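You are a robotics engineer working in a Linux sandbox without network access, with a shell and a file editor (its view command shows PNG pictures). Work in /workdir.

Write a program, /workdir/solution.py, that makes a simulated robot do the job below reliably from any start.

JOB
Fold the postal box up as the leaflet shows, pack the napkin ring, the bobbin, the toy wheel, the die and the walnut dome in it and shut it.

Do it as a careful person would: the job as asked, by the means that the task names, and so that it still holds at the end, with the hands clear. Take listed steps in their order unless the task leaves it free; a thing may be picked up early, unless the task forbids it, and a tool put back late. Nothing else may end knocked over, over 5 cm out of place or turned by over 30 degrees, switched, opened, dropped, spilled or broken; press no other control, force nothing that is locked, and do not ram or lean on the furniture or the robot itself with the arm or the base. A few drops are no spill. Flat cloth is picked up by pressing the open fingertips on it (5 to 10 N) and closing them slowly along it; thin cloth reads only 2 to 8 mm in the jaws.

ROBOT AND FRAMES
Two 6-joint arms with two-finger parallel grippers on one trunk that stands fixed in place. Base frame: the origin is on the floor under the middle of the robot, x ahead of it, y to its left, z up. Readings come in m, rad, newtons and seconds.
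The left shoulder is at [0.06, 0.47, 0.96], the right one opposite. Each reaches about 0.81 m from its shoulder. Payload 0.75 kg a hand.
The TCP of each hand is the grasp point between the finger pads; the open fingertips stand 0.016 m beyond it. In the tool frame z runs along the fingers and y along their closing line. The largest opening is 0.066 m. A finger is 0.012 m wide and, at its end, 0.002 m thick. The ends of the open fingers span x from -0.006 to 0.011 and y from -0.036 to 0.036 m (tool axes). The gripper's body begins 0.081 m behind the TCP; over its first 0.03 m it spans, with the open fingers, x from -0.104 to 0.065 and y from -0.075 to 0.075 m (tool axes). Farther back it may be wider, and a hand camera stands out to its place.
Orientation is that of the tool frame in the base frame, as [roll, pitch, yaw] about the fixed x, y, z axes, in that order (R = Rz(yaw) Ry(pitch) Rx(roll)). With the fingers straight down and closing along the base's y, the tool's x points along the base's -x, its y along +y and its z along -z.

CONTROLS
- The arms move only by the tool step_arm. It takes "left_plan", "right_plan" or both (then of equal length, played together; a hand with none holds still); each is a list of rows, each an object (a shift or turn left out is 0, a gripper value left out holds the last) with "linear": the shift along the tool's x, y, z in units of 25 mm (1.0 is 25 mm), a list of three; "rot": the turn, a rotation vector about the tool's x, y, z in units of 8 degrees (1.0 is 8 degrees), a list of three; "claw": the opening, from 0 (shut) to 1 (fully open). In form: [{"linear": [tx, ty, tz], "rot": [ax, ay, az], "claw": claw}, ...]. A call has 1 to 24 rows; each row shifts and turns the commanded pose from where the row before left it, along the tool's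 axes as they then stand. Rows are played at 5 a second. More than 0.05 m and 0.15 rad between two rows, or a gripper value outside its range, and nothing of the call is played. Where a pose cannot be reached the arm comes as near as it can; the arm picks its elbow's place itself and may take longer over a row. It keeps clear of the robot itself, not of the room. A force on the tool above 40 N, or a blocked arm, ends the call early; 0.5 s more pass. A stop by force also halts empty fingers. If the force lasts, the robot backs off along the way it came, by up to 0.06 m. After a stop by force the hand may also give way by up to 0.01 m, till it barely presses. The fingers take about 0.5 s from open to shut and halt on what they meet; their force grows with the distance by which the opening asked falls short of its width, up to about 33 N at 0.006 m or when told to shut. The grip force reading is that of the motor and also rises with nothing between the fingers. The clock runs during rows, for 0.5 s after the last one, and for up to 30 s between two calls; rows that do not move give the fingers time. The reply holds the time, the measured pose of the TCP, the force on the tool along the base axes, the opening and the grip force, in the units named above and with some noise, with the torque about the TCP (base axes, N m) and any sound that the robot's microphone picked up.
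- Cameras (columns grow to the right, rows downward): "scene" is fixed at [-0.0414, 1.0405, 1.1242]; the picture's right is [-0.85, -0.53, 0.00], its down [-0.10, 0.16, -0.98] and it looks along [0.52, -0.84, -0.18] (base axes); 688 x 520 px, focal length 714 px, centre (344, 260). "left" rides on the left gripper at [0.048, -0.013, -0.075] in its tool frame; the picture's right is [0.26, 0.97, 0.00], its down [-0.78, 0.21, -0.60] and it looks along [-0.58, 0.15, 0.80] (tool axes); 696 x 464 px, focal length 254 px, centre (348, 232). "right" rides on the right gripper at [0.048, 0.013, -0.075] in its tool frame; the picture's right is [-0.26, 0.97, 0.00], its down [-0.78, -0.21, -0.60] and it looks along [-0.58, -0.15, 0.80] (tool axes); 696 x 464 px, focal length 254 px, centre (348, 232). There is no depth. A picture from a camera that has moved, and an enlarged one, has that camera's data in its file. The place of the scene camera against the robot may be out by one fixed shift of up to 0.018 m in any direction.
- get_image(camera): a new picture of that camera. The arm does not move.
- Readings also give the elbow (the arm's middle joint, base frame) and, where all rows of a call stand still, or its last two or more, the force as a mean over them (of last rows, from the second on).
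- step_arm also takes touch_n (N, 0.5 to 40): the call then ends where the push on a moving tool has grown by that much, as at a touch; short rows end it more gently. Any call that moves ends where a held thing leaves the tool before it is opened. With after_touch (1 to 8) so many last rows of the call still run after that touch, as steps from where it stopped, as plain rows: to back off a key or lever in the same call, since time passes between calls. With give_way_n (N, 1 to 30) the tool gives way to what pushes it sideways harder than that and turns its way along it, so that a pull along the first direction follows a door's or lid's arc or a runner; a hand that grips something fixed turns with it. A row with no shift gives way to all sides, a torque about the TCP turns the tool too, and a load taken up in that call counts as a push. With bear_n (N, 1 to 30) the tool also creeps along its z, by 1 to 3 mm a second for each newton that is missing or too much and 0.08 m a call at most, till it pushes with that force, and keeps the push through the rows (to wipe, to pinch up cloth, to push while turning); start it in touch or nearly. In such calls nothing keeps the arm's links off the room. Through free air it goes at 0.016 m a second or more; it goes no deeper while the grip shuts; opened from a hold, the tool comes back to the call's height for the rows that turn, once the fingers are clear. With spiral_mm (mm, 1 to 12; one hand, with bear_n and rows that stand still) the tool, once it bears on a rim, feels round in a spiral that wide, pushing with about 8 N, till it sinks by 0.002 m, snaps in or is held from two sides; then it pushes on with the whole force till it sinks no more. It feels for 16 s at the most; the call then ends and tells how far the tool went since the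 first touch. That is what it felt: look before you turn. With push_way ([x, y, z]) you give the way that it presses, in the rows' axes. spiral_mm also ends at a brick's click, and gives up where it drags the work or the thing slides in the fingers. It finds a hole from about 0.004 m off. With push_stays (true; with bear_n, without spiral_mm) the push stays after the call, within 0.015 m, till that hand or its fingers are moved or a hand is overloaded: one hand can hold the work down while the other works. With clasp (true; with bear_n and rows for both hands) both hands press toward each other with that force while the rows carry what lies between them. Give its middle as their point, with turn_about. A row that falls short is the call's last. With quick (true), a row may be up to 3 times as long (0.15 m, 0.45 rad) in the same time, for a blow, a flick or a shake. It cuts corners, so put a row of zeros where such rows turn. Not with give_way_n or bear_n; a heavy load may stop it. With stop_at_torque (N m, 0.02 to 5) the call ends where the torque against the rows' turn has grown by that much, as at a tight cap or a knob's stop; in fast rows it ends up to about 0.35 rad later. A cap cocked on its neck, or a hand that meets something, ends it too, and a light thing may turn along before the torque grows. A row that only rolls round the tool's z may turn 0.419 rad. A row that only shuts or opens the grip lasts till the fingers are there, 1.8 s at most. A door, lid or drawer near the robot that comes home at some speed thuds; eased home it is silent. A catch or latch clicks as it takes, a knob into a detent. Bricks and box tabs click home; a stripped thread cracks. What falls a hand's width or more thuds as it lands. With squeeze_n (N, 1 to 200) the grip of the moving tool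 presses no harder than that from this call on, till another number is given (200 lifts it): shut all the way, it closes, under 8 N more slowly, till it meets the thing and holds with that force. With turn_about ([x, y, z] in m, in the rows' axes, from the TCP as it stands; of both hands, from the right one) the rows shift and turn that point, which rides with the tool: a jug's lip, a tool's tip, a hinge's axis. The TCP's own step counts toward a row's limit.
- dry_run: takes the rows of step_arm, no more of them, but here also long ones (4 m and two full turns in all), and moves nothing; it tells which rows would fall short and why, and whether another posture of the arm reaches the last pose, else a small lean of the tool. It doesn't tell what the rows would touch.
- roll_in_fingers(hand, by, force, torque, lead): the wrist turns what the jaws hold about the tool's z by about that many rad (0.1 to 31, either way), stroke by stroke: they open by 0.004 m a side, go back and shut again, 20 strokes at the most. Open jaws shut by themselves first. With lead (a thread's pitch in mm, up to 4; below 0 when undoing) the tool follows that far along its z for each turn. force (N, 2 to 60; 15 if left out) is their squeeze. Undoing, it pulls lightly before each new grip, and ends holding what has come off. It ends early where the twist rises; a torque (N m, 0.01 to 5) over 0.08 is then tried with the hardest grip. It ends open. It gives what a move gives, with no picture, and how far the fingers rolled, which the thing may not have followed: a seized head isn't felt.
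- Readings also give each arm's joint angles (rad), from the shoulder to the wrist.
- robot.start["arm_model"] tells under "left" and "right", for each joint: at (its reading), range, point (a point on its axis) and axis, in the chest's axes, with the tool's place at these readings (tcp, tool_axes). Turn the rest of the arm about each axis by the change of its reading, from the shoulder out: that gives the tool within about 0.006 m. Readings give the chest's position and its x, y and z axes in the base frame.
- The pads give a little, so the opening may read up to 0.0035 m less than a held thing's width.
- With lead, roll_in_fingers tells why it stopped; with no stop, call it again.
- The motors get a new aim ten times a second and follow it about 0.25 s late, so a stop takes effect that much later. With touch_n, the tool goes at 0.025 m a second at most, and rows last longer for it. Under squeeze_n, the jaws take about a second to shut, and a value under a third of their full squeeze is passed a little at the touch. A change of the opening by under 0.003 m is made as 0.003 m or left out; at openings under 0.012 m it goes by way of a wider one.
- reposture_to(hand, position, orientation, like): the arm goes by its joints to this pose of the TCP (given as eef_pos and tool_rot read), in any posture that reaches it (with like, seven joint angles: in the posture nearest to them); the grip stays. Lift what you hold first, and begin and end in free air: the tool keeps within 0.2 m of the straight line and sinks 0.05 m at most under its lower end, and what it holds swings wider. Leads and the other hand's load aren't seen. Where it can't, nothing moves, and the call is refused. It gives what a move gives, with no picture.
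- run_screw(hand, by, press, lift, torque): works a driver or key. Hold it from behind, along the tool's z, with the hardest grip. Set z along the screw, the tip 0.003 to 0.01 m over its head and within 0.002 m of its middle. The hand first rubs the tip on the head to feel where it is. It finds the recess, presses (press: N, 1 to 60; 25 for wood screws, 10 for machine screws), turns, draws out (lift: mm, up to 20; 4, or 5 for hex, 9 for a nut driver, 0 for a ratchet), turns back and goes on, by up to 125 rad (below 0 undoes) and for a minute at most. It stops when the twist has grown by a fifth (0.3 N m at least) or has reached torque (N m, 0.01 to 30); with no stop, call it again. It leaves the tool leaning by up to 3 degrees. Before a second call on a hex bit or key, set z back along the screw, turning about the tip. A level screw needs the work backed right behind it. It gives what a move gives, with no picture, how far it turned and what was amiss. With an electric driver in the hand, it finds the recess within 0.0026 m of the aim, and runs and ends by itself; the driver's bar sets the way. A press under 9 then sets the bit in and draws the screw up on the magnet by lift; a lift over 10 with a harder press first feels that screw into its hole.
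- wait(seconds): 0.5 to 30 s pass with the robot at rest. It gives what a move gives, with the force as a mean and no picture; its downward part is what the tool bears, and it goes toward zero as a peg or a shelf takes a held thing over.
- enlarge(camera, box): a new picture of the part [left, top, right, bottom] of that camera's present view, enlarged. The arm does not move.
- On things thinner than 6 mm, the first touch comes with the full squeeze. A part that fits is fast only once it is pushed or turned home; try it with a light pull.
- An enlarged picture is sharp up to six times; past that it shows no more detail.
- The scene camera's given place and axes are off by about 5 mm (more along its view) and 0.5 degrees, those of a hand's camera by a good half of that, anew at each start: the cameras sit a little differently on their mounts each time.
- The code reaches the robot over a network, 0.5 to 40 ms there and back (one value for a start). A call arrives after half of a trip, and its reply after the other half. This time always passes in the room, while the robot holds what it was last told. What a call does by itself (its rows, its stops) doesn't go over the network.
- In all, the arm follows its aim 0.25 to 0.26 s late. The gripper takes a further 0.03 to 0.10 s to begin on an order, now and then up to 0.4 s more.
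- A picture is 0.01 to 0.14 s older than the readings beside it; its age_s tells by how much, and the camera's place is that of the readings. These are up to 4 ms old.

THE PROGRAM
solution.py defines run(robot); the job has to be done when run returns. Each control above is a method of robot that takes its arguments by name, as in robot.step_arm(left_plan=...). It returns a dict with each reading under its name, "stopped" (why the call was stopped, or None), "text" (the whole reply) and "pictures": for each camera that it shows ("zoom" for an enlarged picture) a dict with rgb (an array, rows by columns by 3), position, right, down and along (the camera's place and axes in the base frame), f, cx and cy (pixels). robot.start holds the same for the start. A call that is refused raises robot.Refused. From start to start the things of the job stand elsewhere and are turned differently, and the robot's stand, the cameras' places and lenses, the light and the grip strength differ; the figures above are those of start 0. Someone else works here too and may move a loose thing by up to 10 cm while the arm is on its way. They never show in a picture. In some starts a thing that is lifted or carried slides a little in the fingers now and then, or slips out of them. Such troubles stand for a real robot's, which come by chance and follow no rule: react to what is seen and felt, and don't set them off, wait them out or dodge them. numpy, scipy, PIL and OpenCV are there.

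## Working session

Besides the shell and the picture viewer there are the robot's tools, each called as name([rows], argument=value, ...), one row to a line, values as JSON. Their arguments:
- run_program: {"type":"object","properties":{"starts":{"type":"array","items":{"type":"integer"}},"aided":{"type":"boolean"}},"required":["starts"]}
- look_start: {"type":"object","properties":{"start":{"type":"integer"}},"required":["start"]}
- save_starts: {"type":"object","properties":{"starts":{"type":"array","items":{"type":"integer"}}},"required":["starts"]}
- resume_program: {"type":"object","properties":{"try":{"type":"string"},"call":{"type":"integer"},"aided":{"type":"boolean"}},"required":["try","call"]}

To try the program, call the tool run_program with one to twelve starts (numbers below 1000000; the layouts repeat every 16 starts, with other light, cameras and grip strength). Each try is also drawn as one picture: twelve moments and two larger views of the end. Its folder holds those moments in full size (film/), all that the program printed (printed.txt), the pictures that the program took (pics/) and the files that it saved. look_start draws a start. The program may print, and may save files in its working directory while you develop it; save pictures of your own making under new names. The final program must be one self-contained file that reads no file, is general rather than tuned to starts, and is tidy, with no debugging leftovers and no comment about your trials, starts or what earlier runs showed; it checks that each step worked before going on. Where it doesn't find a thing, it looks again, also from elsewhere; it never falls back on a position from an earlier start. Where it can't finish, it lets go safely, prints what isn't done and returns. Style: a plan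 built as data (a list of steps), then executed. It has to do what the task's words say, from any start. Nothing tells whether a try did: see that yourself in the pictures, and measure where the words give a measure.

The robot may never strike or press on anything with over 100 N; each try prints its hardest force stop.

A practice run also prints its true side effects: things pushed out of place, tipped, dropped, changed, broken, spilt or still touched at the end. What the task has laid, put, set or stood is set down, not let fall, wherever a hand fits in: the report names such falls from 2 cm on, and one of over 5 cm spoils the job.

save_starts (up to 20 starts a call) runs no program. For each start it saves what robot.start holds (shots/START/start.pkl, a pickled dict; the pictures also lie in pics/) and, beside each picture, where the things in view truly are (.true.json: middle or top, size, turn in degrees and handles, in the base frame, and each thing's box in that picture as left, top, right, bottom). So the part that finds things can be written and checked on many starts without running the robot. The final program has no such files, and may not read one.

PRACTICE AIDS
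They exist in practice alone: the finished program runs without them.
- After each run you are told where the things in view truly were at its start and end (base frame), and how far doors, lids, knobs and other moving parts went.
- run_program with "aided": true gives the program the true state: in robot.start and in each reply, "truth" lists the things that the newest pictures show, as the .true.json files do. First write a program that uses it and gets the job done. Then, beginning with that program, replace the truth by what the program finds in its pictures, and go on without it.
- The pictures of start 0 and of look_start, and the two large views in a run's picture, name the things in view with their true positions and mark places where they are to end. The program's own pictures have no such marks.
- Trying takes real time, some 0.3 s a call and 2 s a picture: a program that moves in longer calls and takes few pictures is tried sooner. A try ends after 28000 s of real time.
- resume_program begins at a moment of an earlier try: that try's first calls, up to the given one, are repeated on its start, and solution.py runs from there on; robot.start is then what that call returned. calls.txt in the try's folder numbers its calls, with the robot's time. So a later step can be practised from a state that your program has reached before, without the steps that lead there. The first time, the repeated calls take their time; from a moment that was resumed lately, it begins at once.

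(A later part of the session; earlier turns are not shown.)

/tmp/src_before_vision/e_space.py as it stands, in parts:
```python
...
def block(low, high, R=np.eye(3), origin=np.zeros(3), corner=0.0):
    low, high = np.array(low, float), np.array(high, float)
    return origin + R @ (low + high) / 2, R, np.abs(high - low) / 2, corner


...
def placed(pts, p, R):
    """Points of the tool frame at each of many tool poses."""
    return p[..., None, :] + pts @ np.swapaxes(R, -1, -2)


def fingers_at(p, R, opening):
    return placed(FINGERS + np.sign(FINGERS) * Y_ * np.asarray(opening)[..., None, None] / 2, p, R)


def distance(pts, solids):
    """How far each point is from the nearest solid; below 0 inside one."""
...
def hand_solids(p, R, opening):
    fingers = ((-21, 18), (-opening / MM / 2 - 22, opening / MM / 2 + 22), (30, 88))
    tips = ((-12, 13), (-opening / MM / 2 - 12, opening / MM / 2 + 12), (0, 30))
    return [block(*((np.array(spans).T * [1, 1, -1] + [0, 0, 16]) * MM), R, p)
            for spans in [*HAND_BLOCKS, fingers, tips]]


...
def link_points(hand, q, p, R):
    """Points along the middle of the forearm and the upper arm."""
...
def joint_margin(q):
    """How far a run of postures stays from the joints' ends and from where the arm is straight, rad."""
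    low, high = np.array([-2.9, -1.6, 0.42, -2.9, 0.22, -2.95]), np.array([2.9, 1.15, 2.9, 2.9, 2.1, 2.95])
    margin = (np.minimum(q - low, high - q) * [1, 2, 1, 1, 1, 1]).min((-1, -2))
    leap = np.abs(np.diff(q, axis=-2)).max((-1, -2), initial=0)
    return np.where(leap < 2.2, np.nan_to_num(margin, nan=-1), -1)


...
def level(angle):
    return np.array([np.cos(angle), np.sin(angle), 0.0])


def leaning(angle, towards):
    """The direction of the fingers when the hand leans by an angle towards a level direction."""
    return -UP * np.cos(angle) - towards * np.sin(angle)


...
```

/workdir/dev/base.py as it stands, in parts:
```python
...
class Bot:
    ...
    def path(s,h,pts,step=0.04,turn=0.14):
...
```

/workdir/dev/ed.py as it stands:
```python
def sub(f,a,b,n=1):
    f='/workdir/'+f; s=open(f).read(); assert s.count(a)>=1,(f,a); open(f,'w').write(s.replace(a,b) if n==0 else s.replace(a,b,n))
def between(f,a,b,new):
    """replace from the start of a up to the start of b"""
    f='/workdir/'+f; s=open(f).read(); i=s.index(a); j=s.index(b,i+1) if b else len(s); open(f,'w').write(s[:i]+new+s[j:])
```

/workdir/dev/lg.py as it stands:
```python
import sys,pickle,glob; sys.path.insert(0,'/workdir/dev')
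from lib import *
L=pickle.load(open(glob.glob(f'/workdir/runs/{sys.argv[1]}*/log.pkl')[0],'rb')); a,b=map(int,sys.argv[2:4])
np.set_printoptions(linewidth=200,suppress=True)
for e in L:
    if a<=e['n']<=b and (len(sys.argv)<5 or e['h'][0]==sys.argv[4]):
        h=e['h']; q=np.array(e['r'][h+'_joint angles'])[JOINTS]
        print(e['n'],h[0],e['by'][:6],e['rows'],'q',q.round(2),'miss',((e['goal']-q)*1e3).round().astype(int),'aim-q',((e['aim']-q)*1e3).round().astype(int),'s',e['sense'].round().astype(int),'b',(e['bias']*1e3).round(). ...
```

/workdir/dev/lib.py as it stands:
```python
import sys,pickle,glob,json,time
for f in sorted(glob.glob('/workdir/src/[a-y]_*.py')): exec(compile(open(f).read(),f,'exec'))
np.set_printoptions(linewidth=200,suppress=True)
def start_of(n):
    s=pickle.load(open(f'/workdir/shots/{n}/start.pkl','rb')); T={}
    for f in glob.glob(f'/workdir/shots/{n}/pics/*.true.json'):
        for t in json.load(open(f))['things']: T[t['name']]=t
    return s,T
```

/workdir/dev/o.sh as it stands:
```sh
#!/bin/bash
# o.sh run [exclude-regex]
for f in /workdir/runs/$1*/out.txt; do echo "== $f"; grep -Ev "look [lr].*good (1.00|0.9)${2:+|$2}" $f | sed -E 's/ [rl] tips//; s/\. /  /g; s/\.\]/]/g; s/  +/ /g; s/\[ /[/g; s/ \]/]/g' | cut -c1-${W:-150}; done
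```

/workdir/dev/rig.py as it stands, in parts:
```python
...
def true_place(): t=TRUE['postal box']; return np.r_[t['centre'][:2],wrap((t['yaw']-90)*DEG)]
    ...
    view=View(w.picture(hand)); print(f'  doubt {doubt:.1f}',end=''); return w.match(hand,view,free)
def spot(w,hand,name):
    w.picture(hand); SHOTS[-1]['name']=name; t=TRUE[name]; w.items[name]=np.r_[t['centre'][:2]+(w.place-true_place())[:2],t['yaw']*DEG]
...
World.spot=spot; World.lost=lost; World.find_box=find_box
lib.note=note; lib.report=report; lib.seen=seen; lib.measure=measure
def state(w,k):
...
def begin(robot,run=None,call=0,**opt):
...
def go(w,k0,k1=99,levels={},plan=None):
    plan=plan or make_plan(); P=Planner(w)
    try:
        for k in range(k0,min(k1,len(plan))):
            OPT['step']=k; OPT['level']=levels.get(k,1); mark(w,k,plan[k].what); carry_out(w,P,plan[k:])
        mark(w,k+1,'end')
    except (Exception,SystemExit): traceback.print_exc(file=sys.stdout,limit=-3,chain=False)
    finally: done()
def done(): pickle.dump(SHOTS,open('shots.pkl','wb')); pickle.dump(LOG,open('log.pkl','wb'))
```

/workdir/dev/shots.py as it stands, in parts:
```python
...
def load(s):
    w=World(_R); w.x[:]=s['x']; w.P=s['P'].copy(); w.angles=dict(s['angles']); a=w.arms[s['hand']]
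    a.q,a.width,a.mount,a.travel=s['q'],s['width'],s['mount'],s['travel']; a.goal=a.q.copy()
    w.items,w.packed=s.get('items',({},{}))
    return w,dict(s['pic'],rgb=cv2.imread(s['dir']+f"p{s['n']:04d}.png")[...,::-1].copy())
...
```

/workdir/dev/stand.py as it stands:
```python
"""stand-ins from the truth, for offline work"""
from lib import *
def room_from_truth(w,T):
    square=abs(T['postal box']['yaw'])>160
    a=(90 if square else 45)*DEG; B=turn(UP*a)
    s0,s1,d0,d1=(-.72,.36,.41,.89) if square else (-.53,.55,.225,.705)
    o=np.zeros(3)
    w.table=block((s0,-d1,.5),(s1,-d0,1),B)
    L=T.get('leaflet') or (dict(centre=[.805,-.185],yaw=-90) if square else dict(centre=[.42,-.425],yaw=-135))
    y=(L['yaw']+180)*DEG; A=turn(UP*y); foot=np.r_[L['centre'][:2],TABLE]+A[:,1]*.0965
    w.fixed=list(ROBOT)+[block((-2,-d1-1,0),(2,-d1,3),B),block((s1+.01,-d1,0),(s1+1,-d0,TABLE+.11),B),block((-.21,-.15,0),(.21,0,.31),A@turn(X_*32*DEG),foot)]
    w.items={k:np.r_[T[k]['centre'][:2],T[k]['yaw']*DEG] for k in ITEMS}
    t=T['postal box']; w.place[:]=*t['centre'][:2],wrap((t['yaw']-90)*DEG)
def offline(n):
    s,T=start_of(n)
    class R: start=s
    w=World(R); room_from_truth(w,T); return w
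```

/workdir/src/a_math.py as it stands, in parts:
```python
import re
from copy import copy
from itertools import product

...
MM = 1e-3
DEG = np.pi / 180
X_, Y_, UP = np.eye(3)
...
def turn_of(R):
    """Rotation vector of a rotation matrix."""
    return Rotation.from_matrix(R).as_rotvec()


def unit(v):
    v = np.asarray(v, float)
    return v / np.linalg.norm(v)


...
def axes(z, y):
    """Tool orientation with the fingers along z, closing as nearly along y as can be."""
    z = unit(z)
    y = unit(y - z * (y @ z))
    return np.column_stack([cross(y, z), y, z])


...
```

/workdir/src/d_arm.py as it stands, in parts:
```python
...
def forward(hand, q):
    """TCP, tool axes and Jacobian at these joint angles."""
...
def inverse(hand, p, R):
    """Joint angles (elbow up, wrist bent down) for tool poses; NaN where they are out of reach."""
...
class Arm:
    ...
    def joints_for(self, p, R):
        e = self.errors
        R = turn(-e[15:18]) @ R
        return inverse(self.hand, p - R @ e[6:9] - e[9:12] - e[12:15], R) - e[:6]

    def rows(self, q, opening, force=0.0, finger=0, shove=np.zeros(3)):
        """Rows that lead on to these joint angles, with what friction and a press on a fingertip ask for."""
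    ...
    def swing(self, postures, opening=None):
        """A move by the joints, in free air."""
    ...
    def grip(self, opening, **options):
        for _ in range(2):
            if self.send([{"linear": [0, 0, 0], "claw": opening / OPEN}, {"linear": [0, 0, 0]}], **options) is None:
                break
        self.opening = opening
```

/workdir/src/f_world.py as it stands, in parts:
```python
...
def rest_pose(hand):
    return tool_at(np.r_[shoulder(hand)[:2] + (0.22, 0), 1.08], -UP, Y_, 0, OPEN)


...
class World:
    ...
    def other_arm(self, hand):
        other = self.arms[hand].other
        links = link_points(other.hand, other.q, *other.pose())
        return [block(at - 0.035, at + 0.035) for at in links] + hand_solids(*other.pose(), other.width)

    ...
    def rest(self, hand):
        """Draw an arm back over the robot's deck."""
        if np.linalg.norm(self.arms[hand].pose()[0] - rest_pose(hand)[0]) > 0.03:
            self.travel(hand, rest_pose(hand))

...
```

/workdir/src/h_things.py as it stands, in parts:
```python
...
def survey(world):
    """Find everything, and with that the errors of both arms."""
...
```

```bash
cd /workdir; W=170 dev/o.sh 086_start2 'pry|doubt' | awk '/\[8\]/,/\[9\]/' | head -40;  W=170 dev/o.sh 086_start1 'pry|doubt' | awk '/\[8\]/,/\[9\]/' | head -40
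```

```text
MARK 349 667s 361s [8] turn the right back ear in
 route from [0.186 0.318] 44 -> [0.25 0.325] 47 left cost 0.10 score 1.18 {'grip': [1, 10]} 
 route from [0.186 0.318] 44 -> [0.13 0.397] 35 right cost 0.00 score 0.63 {'grip': [-1, 0]} 
 359 drag: [-32.4 -36.2 0.4] [-87.5 -31.6 0.3] lag [-2.4 -3.1 1.2] F [7 6 13] w 55.3/56.0 sq 0
 360 drag: [-60.8 -75.4 0.6] [-116 -67.6 0.6] lag [-1.1 -2.8 0.9] F [7 6 15] w 55.8/56.0 sq 0
 T 363 {left front ear: 79, front wall: 0, box: (0.369, -0.174, 40.0, 0)}
 route from [0.139 0.389] 39 -> here right cost 0.00 score 0.61 {'grip': [-1, 0]} 
 374 pin: [160.3 57.7 1.2] [160.3 53.9 2.7] lag [-0.3 -0.8 1.4] F [1 4 21] w 4.1/4.0 sq 0
 375 look r n 187 good 0.87 dx [0.4 0.2 0.1] err [5.4 -3.6] -0.8 {'right side': (83, 84), 'right back ear': (-10, -10)}
 378 grip: [-119 90.3 37.9] [-119 90.3 37.9] lag [0.3 -0 -14.8] F [-1 -0 2] w 0.0/0.0 sq 25
Trying to turn the right back ear in: the ear is not in the fingers.
 T 387 {right side: 83}
 route from [0.138 0.389] 40 -> here right cost 0.00 score 0.61 {'grip': [-1, 0]} 
 T 390 {right back ear: -7}
 395 pin: [158.8 56.5 2.8] [162.8 54.1 2.8] lag [-0.8 -0.3 0.4] F [0 3 24] w 4.7/4.0 sq 0
 396 look r n 185 good 0.87 dx [0.1 0.2 0.4] err [3.9 -3.8] -0.4 {'right side': (84, 83), 'right back ear': (-7, -7)}
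 399 grip: [-121 86.7 37.8] [-121 86.7 37.8] lag [1.9 1.7 -14.4] F [-0 -0 1] w 0.0/0.0 sq 25
Trying to turn the right back ear in: the ear is not in the fingers.
 route from [0.14 0.388] 40 -> here right cost 0.00 score 0.61 {'grip': [-1, 0]} 
 416 pin: [158.4 55.9 2.8] [162.7 53.5 2.8] lag [-0.5 0.3 0.5] F [0 2 18] w 4.9/4.0 sq 0
 420 grip: [-124.8 84 38.3] [-124.8 84 38.3] lag [5.7 4.3 -14.8] F [1 0 1] w 0.0/0.0 sq 26
Trying to turn the right back ear in: the ear is not in the fingers.
Traceback (most recent call last):
 File "/workdir/dev/rig.py", line 109, in go
 OPT['step']=k; OPT['level']=levels.get(k,1); mark(w,k,plan[k].what); carry_out(w,P,plan[k:])
 ~~~~~~~~~^^^^^^^^^^^^^^
 File "/workdir/src/m_run.py", line 44, in carry_out
 raise Failed(f"could not {step.what}")
lib.Failed: could not turn the right back ear in
MARK 412 757s 415s [8] turn the right back ear in
 route from [0.21 0.345] 33 -> here left cost 0.10 score 0.79 {'grip': [1, 10]} 
 427 pin: [40 2.2 1.2] [37.9 -1.4 1.2] lag [1 -0.4 1.3] F [-1 -0 23] w 4.1/4.0 sq 0
 431 grip: [-119.4 88 21.7] [-119.2 90.1 21.3] lag [0.4 0.7 1.4] F [-0 -4 3] w 2.2/0.0 sq 24
 433 over: [-62.7 49.9 26.9] [-64.7 49 27] lag [15 24 -1] F [1 -6 3] w 2.2/0.0 sq 24
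Trying to turn the right back ear in: the left arm fell short.
While letting go: out of the right arm's reach.
 T 444 {right back ear: 45, right side: 84}
 route from [0.21 0.345] 33 -> here left cost 0.10 score 0.90 {'grip': [1, 10]} 
 447 look r n 138 good 0.88 dx [-0.4 -0.1 -0.1] err [0.7 6.3] 0.5 
 453 pin: [39.3 2 1.3] [37.2 -1.5 1.3] lag [1.7 -0.3 1.3] F [-5 -1 22] w 4.1/4.0 sq 0
 454 look l n 100 good 0.77 dx [-0.8 0.1 0.5] err [1 6.3] 0.5 {'right side': (84, 84), 'right back ear': (45, 45)}
 457 grip: [-106.1 56 26.9] [-107.5 57.3 26.8] lag [-1.9 2.1 -0.2] F [0 -3 5] w 1.9/0.0 sq 24
 459 over: [-59.6 53 26.7] [-61.2 52 26.8] lag [11.8 21 -0.7] F [2 -2 -1] w 1.9/0.0 sq 24
Trying to turn the right back ear in: the left arm fell short.
While letting go: out of the right arm's reach.
Traceback (most recent call last):
 File "/workdir/dev/rig.py", line 109, in go
 OPT['step']=k; OPT['level']=levels.get(k,1); mark(w,k,plan[k].what); carry_out(w,P,plan[k:])
 ~~~~~~~~~^^^^^^^^^^^^^^
 File "/workdir/src/m_run.py", line 42, in carry_out
 world.find_box()
 ~~~~~~~~~~~~~~^^
 File "/workdir/dev/rig.py", line 80, in find_box
 if OPT['fails']>OPT.get('maxfails',2): raise SystemExit
 ^^^^^^^^^^^^^^^^
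SystemExit
```

```bash
cd /workdir; python dev/lg.py 086_start2 368 379; echo; python dev/lg.py 086_start1 427 436; python - <<'EOF'
import pickle,glob
s=pickle.load(open('/workdir/shots/2/start.pkl','rb'))
for j in s['arm_model']['right']['joints'] if 'joints' in s['arm_model']['right'] else [s['arm_model']['right']]: print(j)
EOF
grep -n -B1 -A3 "^37[678]\|^43[23]" runs/086_start2/calls.txt | cut -c1-200 | head -20
```

```text
369 l move 6 q [ 0.89  1.03  0.93 -0.02  0.88  1.58] miss [-1 -6  0 -2 -1  1] aim-q [  3  -5   3   5 -14   0] s [ 1  1  0 -1 -1 -1] b [  2 -19   1] F [-4  4  2]
370 l move 2 q [ 0.89  1.03  0.93 -0.02  0.86  1.59] miss [-1 -3  0 -2  8 -2] aim-q [ 3 -6  1  5 -7 -4] s [ 1  1  0 -1 -1 -1] b [  2 -23   1] F [-2  2  0]
371 l move 2 q [ 0.89  1.04  0.93 -0.02  0.86  1.59] miss [-1  1 -1 -2  3 -1] aim-q [ 3 -2 -6  4 -5 -4] s [ 1  1 -1 -1 -1 -1] b [  2 -23  -1] F [-3  4  1]
372 l press 1 q [ 0.88  1.04  0.93 -0.02  0.86  1.58] miss [ 1 -2 -2 -2  3  5] aim-q [ 5 11  7  4 -1  2] s [ 1  0  0 -1 -1 -1] b [  2 -23  -1] F [0 0 6]
373 l press 1 q [ 0.88  1.04  0.93 -0.02  0.85  1.58] miss [ 1 -2 -4 -2  5  6] aim-q [ 5 34 11  5  4  4] s [ 1  0  0 -1 -1 -1] b [  2 -23  -1] F [ 0 -1 16]
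374 l press 1 q [ 0.89  1.04  0.93 -0.03  0.85  1.58] miss [-1  0 -4  2  5  3] aim-q [ 3 41 10  8  6  5] s [ 1  0  0 -1 -1 -1] b [  2 -23  -1] F [-2  3 21]
376 r move 5 q [ 1.12  0.3   2.14 -0.13  0.77  0.76] miss [ 1  2 -1  1  3  3] aim-q [ 6 21  4 -8 -5 12] s [ 1  1  1 -1 -1  1] b [ 3  0 -1] F [1 1 2]
377 r move 5 q [ 1.12  0.32  2.14 -0.13  0.75  0.77] miss [  1  40   5  -8 -43  14] aim-q [  6  63   7 -15 -48  25] s [ 1  1  1 -1 -1  1] b [ 3  2 -5] F [0 1 2]
378 r do 2 q [ 1.12  0.32  2.14 -0.13  0.75  0.77] miss [ -1  38   5  -9 -43  14] aim-q [  4  61   7 -16 -48  25] s [ 1  1  1 -1 -1  1] b [ 4 26 -3] F [-1 -1  2]
379 l move 3 q [ 0.89  1.03  0.94 -0.04  0.85  1.59] miss [-2 -5 -3  7  5 -3] aim-q [  2 -48   3  11  -1  -6] s [ 1 -1  1 -1 -1 -1] b [  2 -23  -1] F [ 3 -3 -1]

427 r press 1 q [0.77 1.06 0.85 0.09 1.41 0.77] miss [-1 -6  2 -2 -4  4] aim-q [ -4  34  25 -12 -24   6] s [ 0  0  0  1 -1 -1] b [ -2 -20   9] F [ 0  0 23]
429 l move 5 q [ 1.19  0.86  1.1   0.21  0.99 -1.51] miss [-1 -4 -3  1  7 -2] aim-q [ 3 -4  7 14 -3 -5] s [ 1  1  1  1 -1 -1] b [  2 -21   3] F [ 0 -1  1]
430 l move 5 q [ 1.19  0.89  1.11  0.22  0.95 -1.52] miss [-1 -2 -1  1  3  1] aim-q [ 3 -4  5 14 -2 -3] s [ 1  1  1  1 -1 -1] b [  1 -22  -1] F [0 0 2]
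431 l do 2 q [ 1.19  0.89  1.11  0.22  0.94 -1.53] miss [-1 -4 -1  1 12 11] aim-q [ 3 -6  5 14  7  7] s [ 1  1  1  1 -1 -1] b [  1 -23  -4] F [ 2 -4  4]
432 l move 19 q [ 1.18  0.97  0.95 -0.09  0.98  0.68] miss [  5 -13  19 -55  55 497] aim-q [  4 -50  22 -48  61 499] s [-1 -1  1 -1  1  1] b [  1 -23  -4] F [ 4 -6  6]
433 l move 3 q [ 1.18  0.97  0.95 -0.09  0.98  0.68] miss [  4 -16  26 -72 119 898] aim-q [  4 -59  29 -65 125 900] s [-1 -1  1 -1  1  1] b [  1 -23  -4] F [ 4 -4  3]
434 l move 9 q [ 1.18  0.98  0.94  0.14  0.96 -0.65] miss [  -2  -18   16 -160  -14  947] aim-q [   1  -21    5 -148  -17  943] s [ 1  1 -1  1 -1 -1] b [  1 -23  -4] F [ 1 -1  8]
435 l move 2 q [ 1.18  0.98  0.95  0.14  0.96 -0.66] miss [  -2  -26    9 -160  -16  956] aim-q [   1  -29   -2 -148  -19  952] s [ 1  1 -1  1 -1 -1] b [  1 -23  -4] F [1 0 1]
436 l move 6 q [ 1.19  0.9   0.97  0.16  1.06 -0.65] miss [ -11   -8  -48 -170   -9  938] aim-q [  -8  -51  -59 -158   -3  934] s [ 1 -1 -1  1  1 -1] b [  1 -23  -4] F [ 1 -3 -1]
{'at': [0.3934, 0.21956, 0.0, 1.49086, 0.00175, 1.44269, 0.3913], 'range': [[-3.05433, 3.05433], [-1.81514, 1.22173], [0.0, 0.0], [0.03491, 3.10669], [-3.05433, 3.05433], [-1.8326, 2.19911], [-3.05433, 3.05433]], 'point': [[0.06, -0.47, -0.0481], [0.06, -0.47, 0.0], [0.06, -0.47, 0.0], [0.174, -0.4227, 0.2798], [0.357, -0.3468, 0.252], [0.4484, -0.3088, 0.2381], [0.4473, -0.3091, 0.1334]], 'axis': [[0.0, 0.0, 1.0], [-0.3833, 0.9236, 0.0], [0.0, 0.0, 0.0], [-0.3833, 0.9236, 0.0], [0.9147, 0.3795, -0.1391], [-0.383, 0.9237, 0.0017], [-0.0112, -0.0028, -0.9999]], 'slides': [False, False, False, False, False, False, False], 'tcp': [0.4463, -0.3094, 0.0384], 'tool_axes': [[-0.9999, -0.0011, 0.0104], [-0.0011, 1.0, -0.0028], [-0.0104, -0.0028, -0.9999]]}
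375-375 717.9 s get_image
376:376 719.5 s step_arm
377:377 720.5 s step_arm
378:378 721.6 s step_arm
379-379 722.8 s step_arm
380-380 723.7 s step_arm
381-381 725.8 s step_arm
```

```bash
cd /workdir; python - <<'EOF'
import sys; sys.path.insert(0,'/workdir/dev')
from ed import *
sub('src/a_math.py','from copy import copy\n','from contextlib import suppress\nfrom copy import copy\n')
between('dev/rig.py','def spot(w,hand,name):','lib.note=note','''def note_room(found,angle,before,behind,ends,score,at,heading): print(f'  room angle {angle/DEG:.1f} before {before:.3f} behind {behind:.3f} ends {np.round(ends,2)} leaflet {score:.2f} {at.round(3)} {heading/DEG:.0f}')
def item_error(w,name,at): return ((at[:2]-TRUE[name]['centre'][:2]-(w.place-true_place())[:2])/MM).round(1) if name in TRUE else ''
def note_items(w,fits): print('  items',' '.join(f'{k[:3]} {c:.1f} {s:.2f} {item_error(w,k,at)}' for k,(c,s,at) in fits.items()))
def note_spot(w,name,score,at,costs):
    if SHOTS: SHOTS[-1]['name']=name
    print(f'  {w.robot.n} spot {name} {score:.2f} moved {((at-w.items[name])[:2]/MM).round(1)} err {item_error(w,name,at)}',{k[:3]:round(float(v),1) for k,v in costs.items()})
_stock=take_stock
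def counted_stock(w,step):
    OPT['fails']=OPT.get('fails',0)+1
    if OPT['fails']>OPT.get('maxfails',2): raise SystemExit
    _stock(w,step)
lib.take_stock=counted_stock; lib.note_room=note_room; lib.note_items=note_items; lib.note_spot=note_spot
''')
sub('dev/rig.py',"def done():",'''def whole(robot,k1=99,levels={},**opt):
    w,k=begin(robot,**opt)
    try: survey(w)
    except Exception: traceback.print_exc(file=sys.stdout); return done()
    go(w,0,k1,levels)
    for h in HANDS:
        with suppress(Failed): w.rest(h)
def done():''')
EOF
cat > solution.py <<'EOF'
import sys; sys.path.insert(0,'/workdir/dev')
from rig import *
def rows_for(cur,poses):
    p0,R0=cur; rows=[]
    for p,R in poses:
        rows.append({"linear":(R0.T@(p-p0)/.025).tolist(),"rot":(turn_of(R0.T@R)/(8*DEG)).tolist()}); p0,R0=p,R
    return rows
def run(robot):
    w,k=begin(robot); L,Rr=w.arms['left'],w.arms['right']
    Rr.swing(Rr.joints_for(np.array([.40,-.1,1.0]),axes(-UP,Y_)))
    R=axes(-UP,Y_)
    poses=[(np.array([.40,.25-.012*k,1.0]),R) for k in range(24)]
    print(robot.dry_run(left_plan=rows_for(L.command,poses)))
    poses=[(np.array([.30-.006*k,-.15,.79]),R) for k in range(24)]
    print(robot.dry_run(right_plan=rows_for(Rr.command,poses)))
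EOF
```

```text
(no output)
```

run_program(starts=[2])

```text
start 2: the program ran to its end; ended at 3 s after 3 calls; force stops 0; side effects: none; picture: runs/088_start2/film.png
truly, at the start (base frame, m): postal box middle [0.293, -0.206, 0.741], turned 138.0 degrees; napkin ring middle [0.449, 0.036, 0.754], turned -128.0 degrees; postal box inside top [0.292, -0.207, 0.743], turned 138.0 degrees; bobbin middle [0.49, 0.09, 0.756], turned -117.0 degrees; toy wheel middle [0.46, -0.045, 0.75], turned -143.0 degrees; die middle [0.545, -0.037, 0.755], turned -132.0 degrees; walnut dome middle [0.59, -0.097, 0.754], turned -157.0 degrees; leaflet middle [0.411, -0.426, 0.873], turned -135.0 degrees; postal box left side middle [0.369, -0.275, 0.741], turned to 0.0 degrees (shut 90.0, open 0.0); postal box left front ear middle [0.444, -0.194, 0.741], turned to -0.0 degrees (shut 90.0, open 0.0); postal box right front ear middle [0.292, -0.055, 0.741], turned to -0.0 degrees (shut 90.0, open 0.0); postal box left back ear middle [0.296, -0.355, 0.741], turned to 0.0 degrees (shut 90.0, open 0.0); postal box inner wall middle [0.4, -0.089, 0.741], turned to 0.0 degrees (shut 90.0, open 0.0); postal box wall top middle [0.383, -0.107, 0.741], turned to 0.0 degrees (shut 90.0, open 0.0); postal box front wall middle [0.366, -0.126, 0.741], turned to -0.0 degrees (shut 90.0, open 0.0); postal box back wall middle [0.22, -0.286, 0.741], turned to -0.0 degrees (shut 90.0, open 0.0)
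truly, at the end (base frame, m): postal box middle [0.293, -0.206, 0.741], turned 138.0 degrees; napkin ring middle [0.449, 0.036, 0.754], turned -128.0 degrees; postal box inside top [0.292, -0.207, 0.743], turned 138.0 degrees; bobbin middle [0.49, 0.09, 0.756], turned -117.0 degrees; toy wheel middle [0.46, -0.045, 0.75], turned -143.0 degrees; die middle [0.545, -0.037, 0.755], turned -132.0 degrees; walnut dome middle [0.59, -0.097, 0.754], turned -157.0 degrees; postal box inner wall middle [0.4, -0.089, 0.741], turned to 0.0 degrees (shut 90.0, open 0.0); postal box wall top middle [0.383, -0.107, 0.741], turned to 0.0 degrees (shut 90.0, open 0.0); postal box front wall middle [0.366, -0.126, 0.741], turned to -0.0 degrees (shut 90.0, open 0.0); postal box left front ear middle [0.444, -0.194, 0.741], turned to -0.0 degrees (shut 90.0, open 0.0); postal box right front ear middle [0.292, -0.055, 0.741], turned to -0.0 degrees (shut 90.0, open 0.0); postal box left side middle [0.369, -0.275, 0.741], turned to 0.0 degrees (shut 90.0, open 0.0); postal box right side middle [0.217, -0.136, 0.741], turned to 0.0 degrees (shut 90.0, open 0.0); postal box back wall middle [0.22, -0.286, 0.741], turned to -0.0 degrees (shut 90.0, open 0.0); leaflet middle [0.411, -0.426, 0.873], turned -135.0 degrees
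truly, parts that move: postal box left side turns from 90 (shut) to 0 (open) degrees: 0 at the start, 0 to 0 on the way, 0 at the end; postal box left front ear turns from 90 (shut) to 0 (open) degrees: -0 at the start, -0 to -0 on the way, -0 at the end; postal box right front ear turns from 90 (shut) to 0 (open) degrees: -0 at the start, -0 to -0 on the way, -0 at the end; postal box left back ear turns from 90 (shut) to 0 (open) degrees: 0 at the start, 0 to 0 on the way, 0 at the end; postal box inner wall turns from 90 (shut) to 0 (open) degrees: 0 at the start, 0 to 0 on the way, 0 at the end; postal box wall top turns from 90 (shut) to 0 (open) degrees: 0 at the start, 0 to 0 on the way, 0 at the end; postal box front wall turns from 90 (shut) to 0 (open) degrees: -0 at the start, -0 to -0 on the way, -0 at the end; postal box back wall turns from 90 (shut) to 0 (open) degrees: -0 at the start, -0 to -0 on the way, -0 at the end
```

```bash
cd /workdir; cut -c1-3000 runs/088*/out.txt
```

```text
{'stopped': None, 'text': 'left hand would fall short: row 20, 21, 22, 23, 24 (row 20: the arm is stretched; short by 0.008 m and 0.0 rad; no clear posture reaches the last pose from here; it does with the tool turned by [-0.367, -0.367, 0.0] rad about the base axes)', 'left hand would fall short': 'row 20, 21, 22, 23, 24 (row 20: the arm is stretched; short by 0.008 m and 0.0 rad; no clear posture reaches the last pose from here; it does with the tool turned by [-0.367, -0.367, 0.0] rad about the base axes)', 'pictures': {}}
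{'stopped': None, 'text': "right hand would fall short: row 18, 19, 20, 21, 22, 23, 24 (row 18: the arm would meet the robot's body; short by 0.003 m and 0.0 rad; no clear posture reaches the last pose from here)", 'right hand would fall short': "row 18, 19, 20, 21, 22, 23, 24 (row 18: the arm would meet the robot's body; short by 0.003 m and 0.0 rad; no clear posture reaches the last pose from here)", 'pictures': {}}
```

```bash
cd /workdir; cat > dev/selfcol.py <<'EOF'
import sys; sys.path.insert(0,'/workdir/dev')
from rig import *
def rows_for(cur,poses):
    p0,R0=cur; rows=[]
    for p,R in poses:
        rows.append({"linear":(R0.T@(p-p0)/.025).tolist(),"rot":(turn_of(R0.T@R)/(8*DEG)).tolist()}); p0,R0=p,R
    return rows
def rand_R(rng,most=45):
    return axes(leaning(rng.uniform(0,most)*DEG,level(rng.uniform(0,7))),level(rng.uniform(0,7)))
def gap(hand,p,R,solids,op):
    q=inverse(hand,p,R)
    if not joint_margin(q[None])>0.08: return np.nan
    return min(distance(np.vstack([placed(BODY,p,R),fingers_at(p,R,op)]),solids).min(),distance(link_points(hand,q,p,R),solids).min()-.035)
def sample(robot,w,hand,rng,solids,box,dirs,out,kind):
    a=w.arms[hand]
    for _ in range(4000):
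        R=rand_R(rng); p=rng.uniform(*box); g=gap(hand,p,R,solids,a.width)
        if not -.008<g<.002: continue
        d=dirs(p); poses=[(p+d*.004*k,R) for k in range(18,-1,-1)]
        gs=[gap(hand,*poses[k],solids,a.width) for k in (0,9)]
        if not (gs[0]>.04 and gs[1]>g): continue
        q0=inverse(hand,*poses[0]); qs=np.linspace(a.q,q0,6)[1:-1]
        lead=[forward(hand,q-np.array([0,.25,0,0,0,0])*np.sin(np.pi*(k+1)/5))[:2] for k,q in enumerate(qs)]
        try: r=robot.dry_run(**{hand+'_plan':rows_for(a.command,lead+poses)})
        except robot.Refused as e: print('refused',e); continue
        out.append(dict(kind=kind,hand=hand,poses=poses,text=r['text'],width=a.width,oq=a.other.q.copy(),ocmd=a.other.command,owidth=a.other.width)); return
def run(robot):
    w,k=begin(robot); rng=np.random.default_rng(int(abs(robot.start['left_eef_pos'][0])*1e4)); out=[]
    for h,a in w.arms.items(): a.swing([a.q-[0,.25,0,0,0,0],a.joints_for(*rest_pose(h)[:2])])
    for op in (OPEN,.004):
        for h,a in w.arms.items(): a.grip(op)
        for n in range(70):
            h=HANDS[n%2]; sg=1 if h=='left' else -1
            sample(robot,w,h,rng,ROBOT,([.18,min(-.1*sg,.45*sg),.75],[.33,max(-.1*sg,.45*sg),.85]),lambda p:unit(np.array([1,0,rng.uniform(0,1.2)])),out,'body')
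    for n in range(10):
        h=HANDS[n%2]; a=w.arms[h]; o=a.other; sg=1 if h=='left' else -1
        a.swing(a.joints_for(*rest_pose(h)[:2]),(OPEN,.004,.03)[n%3])
        while True:
            p=rng.uniform([.28,-.12,.95],[.42,.12,.97]); R=rand_R(rng,35); q=inverse(o.hand,p,R)
            if joint_margin(q[None])>.1: break
        o.swing(q,.004)
        for _ in range(22):
            sample(robot,w,h,rng,w.other_arm(h),(p-[.25,.25,.03],p+[.25,.25,.05]),lambda x:unit(unit((x-p)*[1,1,0])+.5*Y_*sg),out,'arm')
        o.swing(o.joints_for(*rest_pose(o.hand)[:2]))
        pickle.dump(out,open('selfcol.pkl','wb'))
EOF
cp dev/selfcol.py solution.py
```

```text
(no output)
```

run_program(starts=[2,3])

```text
start 2: the program ran to its end; ended at 171 s after 414 calls; force stops 0; side effects: none; picture: runs/089_start2/film.png
truly, at the start (base frame, m): postal box middle [0.293, -0.206, 0.741], turned 138.0 degrees; napkin ring middle [0.449, 0.036, 0.754], turned -128.0 degrees; postal box inside top [0.292, -0.207, 0.743], turned 138.0 degrees; bobbin middle [0.49, 0.09, 0.756], turned -117.0 degrees; toy wheel middle [0.46, -0.045, 0.75], turned -143.0 degrees; die middle [0.545, -0.037, 0.755], turned -132.0 degrees; walnut dome middle [0.59, -0.097, 0.754], turned -157.0 degrees; leaflet middle [0.411, -0.426, 0.873], turned -135.0 degrees; postal box left side middle [0.369, -0.275, 0.741], turned to 0.0 degrees (shut 90.0, open 0.0); postal box left front ear middle [0.444, -0.194, 0.741], turned to -0.0 degrees (shut 90.0, open 0.0); postal box right front ear middle [0.292, -0.055, 0.741], turned to -0.0 degrees (shut 90.0, open 0.0); postal box left back ear middle [0.296, -0.355, 0.741], turned to 0.0 degrees (shut 90.0, open 0.0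); postal box inner wall middle [0.4, -0.089, 0.741], turned to 0.0 degrees (shut 90.0, open 0.0); postal box wall top middle [0.383, -0.107, 0.741], turned to 0.0 degrees (shut 90.0, open 0.0); postal box front wall middle [0.366, -0.126, 0.741], turned to -0.0 degrees (shut 90.0, open 0.0); postal box back wall middle [0.22, -0.286, 0.741], turned to -0.0 degrees (shut 90.0, open 0.0)
truly, at the end (base frame, m): postal box middle [0.293, -0.206, 0.741], turned 138.0 degrees; napkin ring middle [0.449, 0.036, 0.754], turned -128.0 degrees; postal box inside top [0.292, -0.207, 0.743], turned 138.0 degrees; bobbin middle [0.49, 0.09, 0.756], turned -117.0 degrees; toy wheel middle [0.46, -0.045, 0.75], turned -143.0 degrees; die middle [0.545, -0.037, 0.755], turned -132.0 degrees; walnut dome middle [0.59, -0.097, 0.754], turned -157.0 degrees; leaflet middle [0.411, -0.426, 0.873], turned -135.0 degrees; postal box left lid wing middle [0.218, -0.427, 0.741], turned to 0.0 degrees (shut 90.0, open 0.0); postal box left back ear middle [0.296, -0.355, 0.741], turned to 0.0 degrees (shut 90.0, open 0.0); brass corner pin middle [0.518, 0.378, 0.788], turned -135.0 degrees; postal box lid middle [0.151, -0.362, 0.741], turned to 0.0 degrees (shut 90.0, open 0.0); postal box back wall middle [0.22, -0.286, 0.741], turned to -0.0 degrees (shut 90.0, open 0.0); brass corner pin middle [0.552, 0.412, 0.788], turned -135.0 degrees; postal box left side middle [0.369, -0.275, 0.741], turned to 0.0 degrees (shut 90.0, open 0.0); drilled pin block middle [0.552, 0.378, 0.758], turned -135.0 degrees
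truly, parts that move: postal box left side turns from 90 (shut) to 0 (open) degrees: 0 at the start, 0 to 0 on the way, 0 at the end; postal box left front ear turns from 90 (shut) to 0 (open) degrees: -0 at the start, -0 to -0 on the way, -0 at the end; postal box right front ear turns from 90 (shut) to 0 (open) degrees: -0 at the start, -0 to -0 on the way, -0 at the end; postal box left back ear turns from 90 (shut) to 0 (open) degrees: 0 at the start, 0 to 0 on the way, 0 at the end; postal box inner wall turns from 90 (shut) to 0 (open) degrees: 0 at the start, 0 to 0 on the way, 0 at the end; postal box wall top turns from 90 (shut) to 0 (open) degrees: 0 at the start, 0 to 0 on the way, 0 at the end; postal box front wall turns from 90 (shut) to 0 (open) degrees: -0 at the start, -0 to -0 on the way, -0 at the end; postal box back wall turns from 90 (shut) to 0 (open) degrees: -0 at the start, -0 to -0 on the way, -0 at the end

start 3: the program ran to its end; ended at 133 s after 408 calls; force stops 0; side effects: none; picture: runs/089_start3/film.png
truly, at the start (base frame, m): postal box middle [0.255, -0.203, 0.741], turned 140.0 degrees; napkin ring middle [0.468, 0.046, 0.754], turned -119.0 degrees; postal box inside top [0.254, -0.204, 0.743], turned 140.0 degrees; bobbin middle [0.523, 0.001, 0.756], turned -124.0 degrees; toy wheel middle [0.474, -0.061, 0.75], turned -117.0 degrees; die middle [0.605, -0.07, 0.755], turned -96.0 degrees; walnut dome middle [0.562, -0.12, 0.754], turned -128.0 degrees; leaflet middle [0.421, -0.423, 0.873], turned -136.0 degrees; postal box left side middle [0.334, -0.269, 0.741], turned to 0.0 degrees (shut 90.0, open 0.0); postal box left back ear middle [0.265, -0.352, 0.741], turned to 0.0 degrees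 (shut 90.0, open 0.0); postal box left front ear middle [0.405, -0.184, 0.741], turned to -0.0 degrees (shut 90.0, open 0.0); postal box right front ear middle [0.247, -0.052, 0.741], turned to -0.0 degrees (shut 90.0, open 0.0); postal box inner wall middle [0.356, -0.082, 0.741], turned to 0.0 degrees (shut 90.0, open 0.0); postal box wall top middle [0.34, -0.101, 0.741], turned to 0.0 degrees (shut 90.0, open 0.0); postal box back wall middle [0.185, -0.286, 0.741], turned to -0.0 degrees (shut 90.0, open 0.0); postal box left lid wing middle [0.189, -0.427, 0.741], turned to 0.0 degrees (shut 90.0, open 0.0)
truly, at the end (base frame, m): postal box middle [0.255, -0.203, 0.741], turned 140.0 degrees; napkin ring middle [0.468, 0.046, 0.754], turned -119.0 degrees; postal box inside top [0.254, -0.204, 0.743], turned 140.0 degrees; bobbin middle [0.523, 0.001, 0.756], turned -124.0 degrees; toy wheel middle [0.474, -0.061, 0.75], turned -117.0 degrees; die middle [0.605, -0.07, 0.755], turned -96.0 degrees; walnut dome middle [0.562, -0.12, 0.754], turned -128.0 degrees; leaflet middle [0.421, -0.423, 0.873], turned -136.0 degrees; postal box left lid wing middle [0.189, -0.427, 0.741], turned to 0.0 degrees (shut 90.0, open 0.0); postal box left back ear middle [0.265, -0.352, 0.741], turned to 0.0 degrees (shut 90.0, open 0.0); brass corner pin middle [0.518, 0.378, 0.788], turned -135.0 degrees; postal box lid middle [0.119, -0.365, 0.741], turned to 0.0 degrees (shut 90.0, open 0.0); brass corner pin middle [0.552, 0.412, 0.788], turned -135.0 degrees; postal box back wall middle [0.185, -0.286, 0.741], turned to -0.0 degrees (shut 90.0, open 0.0); postal box left side middle [0.334, -0.269, 0.741], turned to 0.0 degrees (shut 90.0, open 0.0); brass corner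 pin middle [0.552, 0.344, 0.788], turned -135.0 degrees
truly, parts that move: postal box left side turns from 90 (shut) to 0 (open) degrees: 0 at the start, 0 to 0 on the way, 0 at the end; postal box left back ear turns from 90 (shut) to 0 (open) degrees: 0 at the start, 0 to 0 on the way, 0 at the end; postal box left front ear turns from 90 (shut) to 0 (open) degrees: -0 at the start, -0 to -0 on the way, -0 at the end; postal box right front ear turns from 90 (shut) to 0 (open) degrees: -0 at the start, -0 to -0 on the way, -0 at the end; postal box inner wall turns from 90 (shut) to 0 (open) degrees: 0 at the start, 0 to 0 on the way, 0 at the end; postal box wall top turns from 90 (shut) to 0 (open) degrees: 0 at the start, 0 to 0 on the way, 0 at the end; postal box back wall turns from 90 (shut) to 0 (open) degrees: -0 at the start, -0 to -0 on the way, -0 at the end; postal box left lid wing turns from 90 (shut) to 0 (open) degrees: 0 at the start, 0 to 0 on the way, 0 at the end
```

```bash
cd /workdir; tail -3 runs/089*/out.txt; cat > dev/sc2.py <<'EOF'
import sys; sys.path.insert(0,'/workdir/dev')
from lib import *
D=[d for f in glob.glob('/workdir/runs/089*/selfcol.pkl') for d in pickle.load(open(f,'rb'))]
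import collections
for d in D:
    m=re.search(r'short: row ([\d, ]+) \(row (\d+): ([^;]*); short by ([\d.]+)',d['text'])
    d['rows']=[int(x) for x in m[1].split(',')] if m else []; d['why']=m[3] if m else None; d['by']=float(m[4]) if m else 0
if __name__=='__main__':
    print(collections.Counter((d['kind'],d['why'],min(d['rows'],default=99)>5) for d in D))
EOF
python dev/sc2.py
```

```text
Counter({('arm', None, True): 427, ('body', None, True): 185, ('body', "the arm would meet the robot's body", True): 95, ('arm', 'the arm would meet the other arm', True): 7, ('arm', 'the arm would meet the other arm', False): 6})tail: option used in invalid context -- 3
```

```bash
cd /workdir; cat > /tmp/sc3.py <<'EOF'
import sys; sys.path.insert(0,'/workdir/dev')
from sc2 import *
print('BODY')
rows=[]
for d in D:
    if d['kind']!='body': continue
    k=(min(d['rows'])-5) if d['rows'] else 18
    p,R=d['poses'][min(k,18)]
    gb=distance(placed(BODY,p,R),ROBOT); gf=distance(fingers_at(p,R,d['width']),ROBOT).min(); go=distance(fingers_at(p,R,OPEN),ROBOT).min()
    rows.append((bool(d['rows']),d['width']>.03,gb.min()/MM,gf/MM,go/MM,*(BODY[gb.argmin()]/MM)))
rows=np.array(rows)
for wide in (1,0):
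    s=rows[(rows[:,0]==1)&(rows[:,1]==wide)]; g=np.minimum(s[:,2],s[:,3])
    print('wide',wide,'n',len(s),'gap at stop pct',np.percentile(g,[0,25,50,75,90,100]).round(1),'with open fingers',np.percentile(np.minimum(s[:,2],s[:,4]),[0,25,50,75,90,100]).round(1))
    print(s[np.argsort(-g)[:8]].round(0))
print('ARM')
for d in D:
    if d['kind']=='arm' and d['rows']:
        k=max(min(d['rows'])-5,0); p,R=d['poses'][k]; h=d['hand']; o=HANDS[h=='left']
        op,oR,_=forward(o,d['oq']); L=link_points(o,d['oq'],op,oR); q=inverse(h,p,R)
        hs=hand_solids(op,oR,d['owidth']); ls=[block(a-.035,a+.035) for a in L]; mine=np.vstack([placed(BODY,p,R),fingers_at(p,R,d['width'])]); ml=link_points(h,q,p,R)
        print(d['rows'][0],d['rows'][-1],d['by'],'hand-hand',round(distance(mine,hs).min()/MM),'hand-link',round(distance(mine,ls).min()/MM),'link-hand',round((distance(ml,hs).min()-.035)/MM),'link-link',round((distance(ml,ls).min()-.035)/MM))
EOF
python /tmp/sc3.py
```

```text
BODY
wide 1 n 50 gap at stop pct [-8.  -6.3 -4.6 -3.7 -0.7  5. ] with open fingers [-8.  -6.3 -4.6 -3.6 -0.7  5. ]
[[  1.   1.  12.   5.   5.  20. -75. -72.]
 [  1.   1.   2.   2.   2.  65. -25. -72.]
 [  1.   1.   1.   4.   4.  20. -75. -72.]
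 [  1.   1.  18.   0.   0.   0. -75. -72.]
 [  1.   1.  14.   0.   0.  65. -25. -72.]
 [  1.   1.  15.  -1.  -1. -20. -75. -72.]
 [  1.   1.  18.  -1.  -1. -20. -75. -72.]
 [  1.   1.   4.  -2.  -2.  20.  75. -72.]]
wide 0 n 45 gap at stop pct [-7.8 -5.  -3.8 -2.2  0.7 14.9] with open fingers [-28.  -21.1 -13.7  -8.1  -4.    5.2]
[[   1.    0.   18.   15.  -11.   65.   -8.  -72.]
 [   1.    0.   10.   24.   -0.  -20.  -75. -109.]
 [   1.    0.    4.   25.   -3.   20.  -75.  -72.]
 [   1.    0.    8.    3.  -23.  -20.  -75.  -72.]
 [   1.    0.    4.    2.  -20.   65.   -8.  -72.]
 [   1.    0.   20.   -1.   -5.   20.   75.  -72.]
 [   1.    0.   12.   -1.  -11.   20.  -75.  -72.]
 [   1.    0.   14.   -1.   -5.   20.   75.  -72.]]
ARM
23 23 0.005 hand-hand 10 hand-link -7 link-hand 68 link-link 4
5 23 0.144 hand-hand 64 hand-link 50 link-hand 97 link-link 53
22 23 0.004 hand-hand 0 hand-link 0 link-hand 37 link-link 10
22 23 0.003 hand-hand 4 hand-link -3 link-hand 57 link-link 26
4 23 0.048 hand-hand 42 hand-link 62 link-hand 69 link-link 77
4 23 0.106 hand-hand 66 hand-link 57 link-hand 104 link-link 81
4 23 0.05 hand-hand 45 hand-link 73 link-hand 108 link-link 135
4 23 0.074 hand-hand 66 hand-link 43 link-hand 70 link-link 60
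21 23 0.004 hand-hand 28 hand-link 6 link-hand 73 link-link 55
23 23 0.005 hand-hand -7 hand-link 35 link-hand 19 link-link 33
23 23 0.005 hand-hand -8 hand-link -5 link-hand 45 link-link 32
4 23 0.008 hand-hand 88 hand-link 43 link-hand 81 link-link 45
23 23 0.004 hand-hand 0 hand-link 23 link-hand 16 link-link 28
```

```bash
cd /workdir; cat > /tmp/sc4.py <<'EOF'
import sys; sys.path.insert(0,'/workdir/dev')
from lib import *
L=pickle.load(open(glob.glob('/workdir/runs/086_start2/log.pkl')[0],'rb'))
for e in L:
    if e['n'] in (376,377):
        for nm,q in (('read',np.array(e['r']['right_joint angles'])[JOINTS]),('goal',e['goal']),('aim',e['aim'])):
            p,R,_=forward('right',q); gb=distance(placed(BODY,p,R),ROBOT)
            print(e['n'],nm,p.round(3),R[:,2].round(2),R[:,0].round(2),gb.min().round(4),BODY[gb.argmin()],distance(fingers_at(p,R,.03),ROBOT).min().round(4))
L=pickle.load(open(glob.glob('/workdir/runs/086_start1/log.pkl')[0],'rb'))
oq=np.array([e for e in L if e['n']==427][0]['r']['right_joint angles'])[JOINTS]
op,oR,_=forward('right',oq); LL=link_points('right',oq,op,oR); hs=hand_solids(op,oR,.004); ls=[block(a-.035,a+.035) for a in LL]
print(op,oR)
for e in L:
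    if e['n'] in (431,432,433,434):
        for nm,q in (('read',np.array(e['r']['left_joint angles'])[JOINTS]),('goal',e['goal'])):
            p,R,_=forward('left',q); mine=np.vstack([placed(BODY,p,R),fingers_at(p,R,.002)]); ml=link_points('left',q,p,R)
            print(e['n'],nm,p.round(3),'hand-hand',round(distance(mine,hs).min()/MM),'hand-link',round(distance(mine,ls).min()/MM),'link-hand',round((distance(ml,hs).min()-.035)/MM),'link-link',round((distance(ml,ls).min()-.035)/MM),'deck',round(distance(mine,ROBOT).min()/MM))
EOF
python /tmp/sc4.py
```

```text
376 read [ 0.221 -0.182  0.803] [ 0.06 -0.09 -0.99] [-0.9  -0.44 -0.01] 0.0268 [ 0.02   0.075 -0.072] 0.0066
376 goal [ 0.22  -0.182  0.803] [ 0.06 -0.09 -0.99] [-0.9  -0.43 -0.01] 0.0265 [ 0.02   0.075 -0.072] 0.0064
376 aim [ 0.218 -0.185  0.796] [ 0.05 -0.11 -0.99] [-0.9  -0.44 -0.  ] 0.018 [ 0.02   0.075 -0.072] 0.004
377 read [ 0.221 -0.182  0.796] [ 0.06 -0.09 -0.99] [-0.9  -0.44 -0.01] 0.0192 [ 0.02   0.075 -0.072] 0.0066
377 goal [ 0.221 -0.182  0.781] [ 0.06 -0.09 -0.99] [-0.9  -0.43 -0.01] 0.0045 [ 0.02   0.075 -0.072] 0.0056
377 aim [ 0.218 -0.185  0.773] [ 0.05 -0.11 -0.99] [-0.9  -0.43 -0.  ] -0.0042 [ 0.02   0.075 -0.072] 0.0028
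[ 0.43246738 -0.08226216  0.75587823] [[-0.98050687  0.01702303 -0.195746  ]
 [ 0.02949263  0.99770405 -0.06096568]
 [ 0.19425876 -0.06555034 -0.97875773]]
431 read [ 0.242 -0.086  0.783] hand-hand 66 hand-link 59 link-hand 113 link-link 63 deck 15
431 goal [ 0.242 -0.085  0.786] hand-hand 67 hand-link 59 link-hand 113 link-link 63 deck 15
432 read [ 0.31  -0.09   0.787] hand-hand 14 hand-link -3 link-hand 97 link-link 48 deck 47
432 goal [ 0.312 -0.075  0.787] hand-hand 12 hand-link 0 link-hand 100 link-link 49 deck 47
433 read [ 0.31  -0.09   0.787] hand-hand 14 hand-link -3 link-hand 97 link-link 48 deck 47
433 goal [ 0.31  -0.061  0.786] hand-hand 12 hand-link 21 link-hand 100 link-link 50 deck 44
434 read [ 0.271 -0.11   0.785] hand-hand 35 hand-link 31 link-hand 101 link-link 46 deck 16
434 goal [ 0.297 -0.101  0.79 ] hand-hand 28 hand-link -4 link-hand 102 link-link 48 deck 37
```

```bash
cd /workdir; cat > /tmp/sc5.py <<'EOF'
import sys; sys.path.insert(0,'/workdir/dev')
from sc2 import *
part=np.concatenate([[k]*np.prod([int(np.ceil((b-a)/22))+1 for a,b in sp]) for k,sp in enumerate(HAND_BLOCKS)])
ok=[];bad=[]
for d in D:
    if d['kind']!='body': continue
    k=(min(d['rows'])-5) if d['rows'] else 19
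    for j,dst in ((k-1,ok),(k,bad)):
        if 0<=j<=18:
            p,R=d['poses'][j]; gb=distance(placed(BODY,p,R),ROBOT)/MM
            dst.append([*(gb[part==n].min() for n in range(5)),distance(fingers_at(p,R,d['width']),ROBOT).min()/MM,d['hand']=='left'])
ok,bad=np.array(ok),np.array(bad)
print('ok: lowest gaps per part'); print(np.sort(ok[:,:6],0)[[0,2,5,10,20]].round(0))
print('bad with fingers >0'); print(bad[bad[:,5]>0].round(0))
EOF
python /tmp/sc5.py
```

```text
ok: lowest gaps per part
[[-7. -8. -7. -8. 10. -7.]
 [-6. -7. -1. -4. 14. -6.]
 [-5. -6.  4. -4. 18. -5.]
 [-4. -5. 12. -2. 19. -5.]
 [-2. -1. 16.  2. 24. -4.]]
bad with fingers >0
[[-7. 38. 24. 24. 30. 10.  1.]
 [-7.  7. 51. 94. 27.  3.  1.]
 [-5.  3. 40. 72. 35.  1.  1.]
 [19. 14. 42. 90. 53.  0.  0.]
 [ 5.  2. 38. 83. 43.  2.  0.]
 [18. 26. 43. 91. 59.  0.  0.]
 [20. 18. 32. 60. 53. 15.  0.]
 [-3. 40.  3. 12. 29.  2.  0.]
 [ 6.  4. 25. 68. 40.  2.  0.]
 [10. 51. 32. 35. 46. 24.  0.]
 [ 8. 30. 39. 47. 54.  3.  0.]
 [11. 50. 10. -2. 33.  0.  1.]
 [12. 12. 43. 98. 49.  5.  0.]
 [ 1.  7. 50. 99. 38.  4.  1.]
 [-6. 37. 18. 17. 25.  9.  1.]
 [-6. 52. 17.  9. 27. 41.  1.]
 [ 4. 46. 32. 41. 42. 25.  1.]
 [-4. 42. 34. 40. 33. 43.  1.]]
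```

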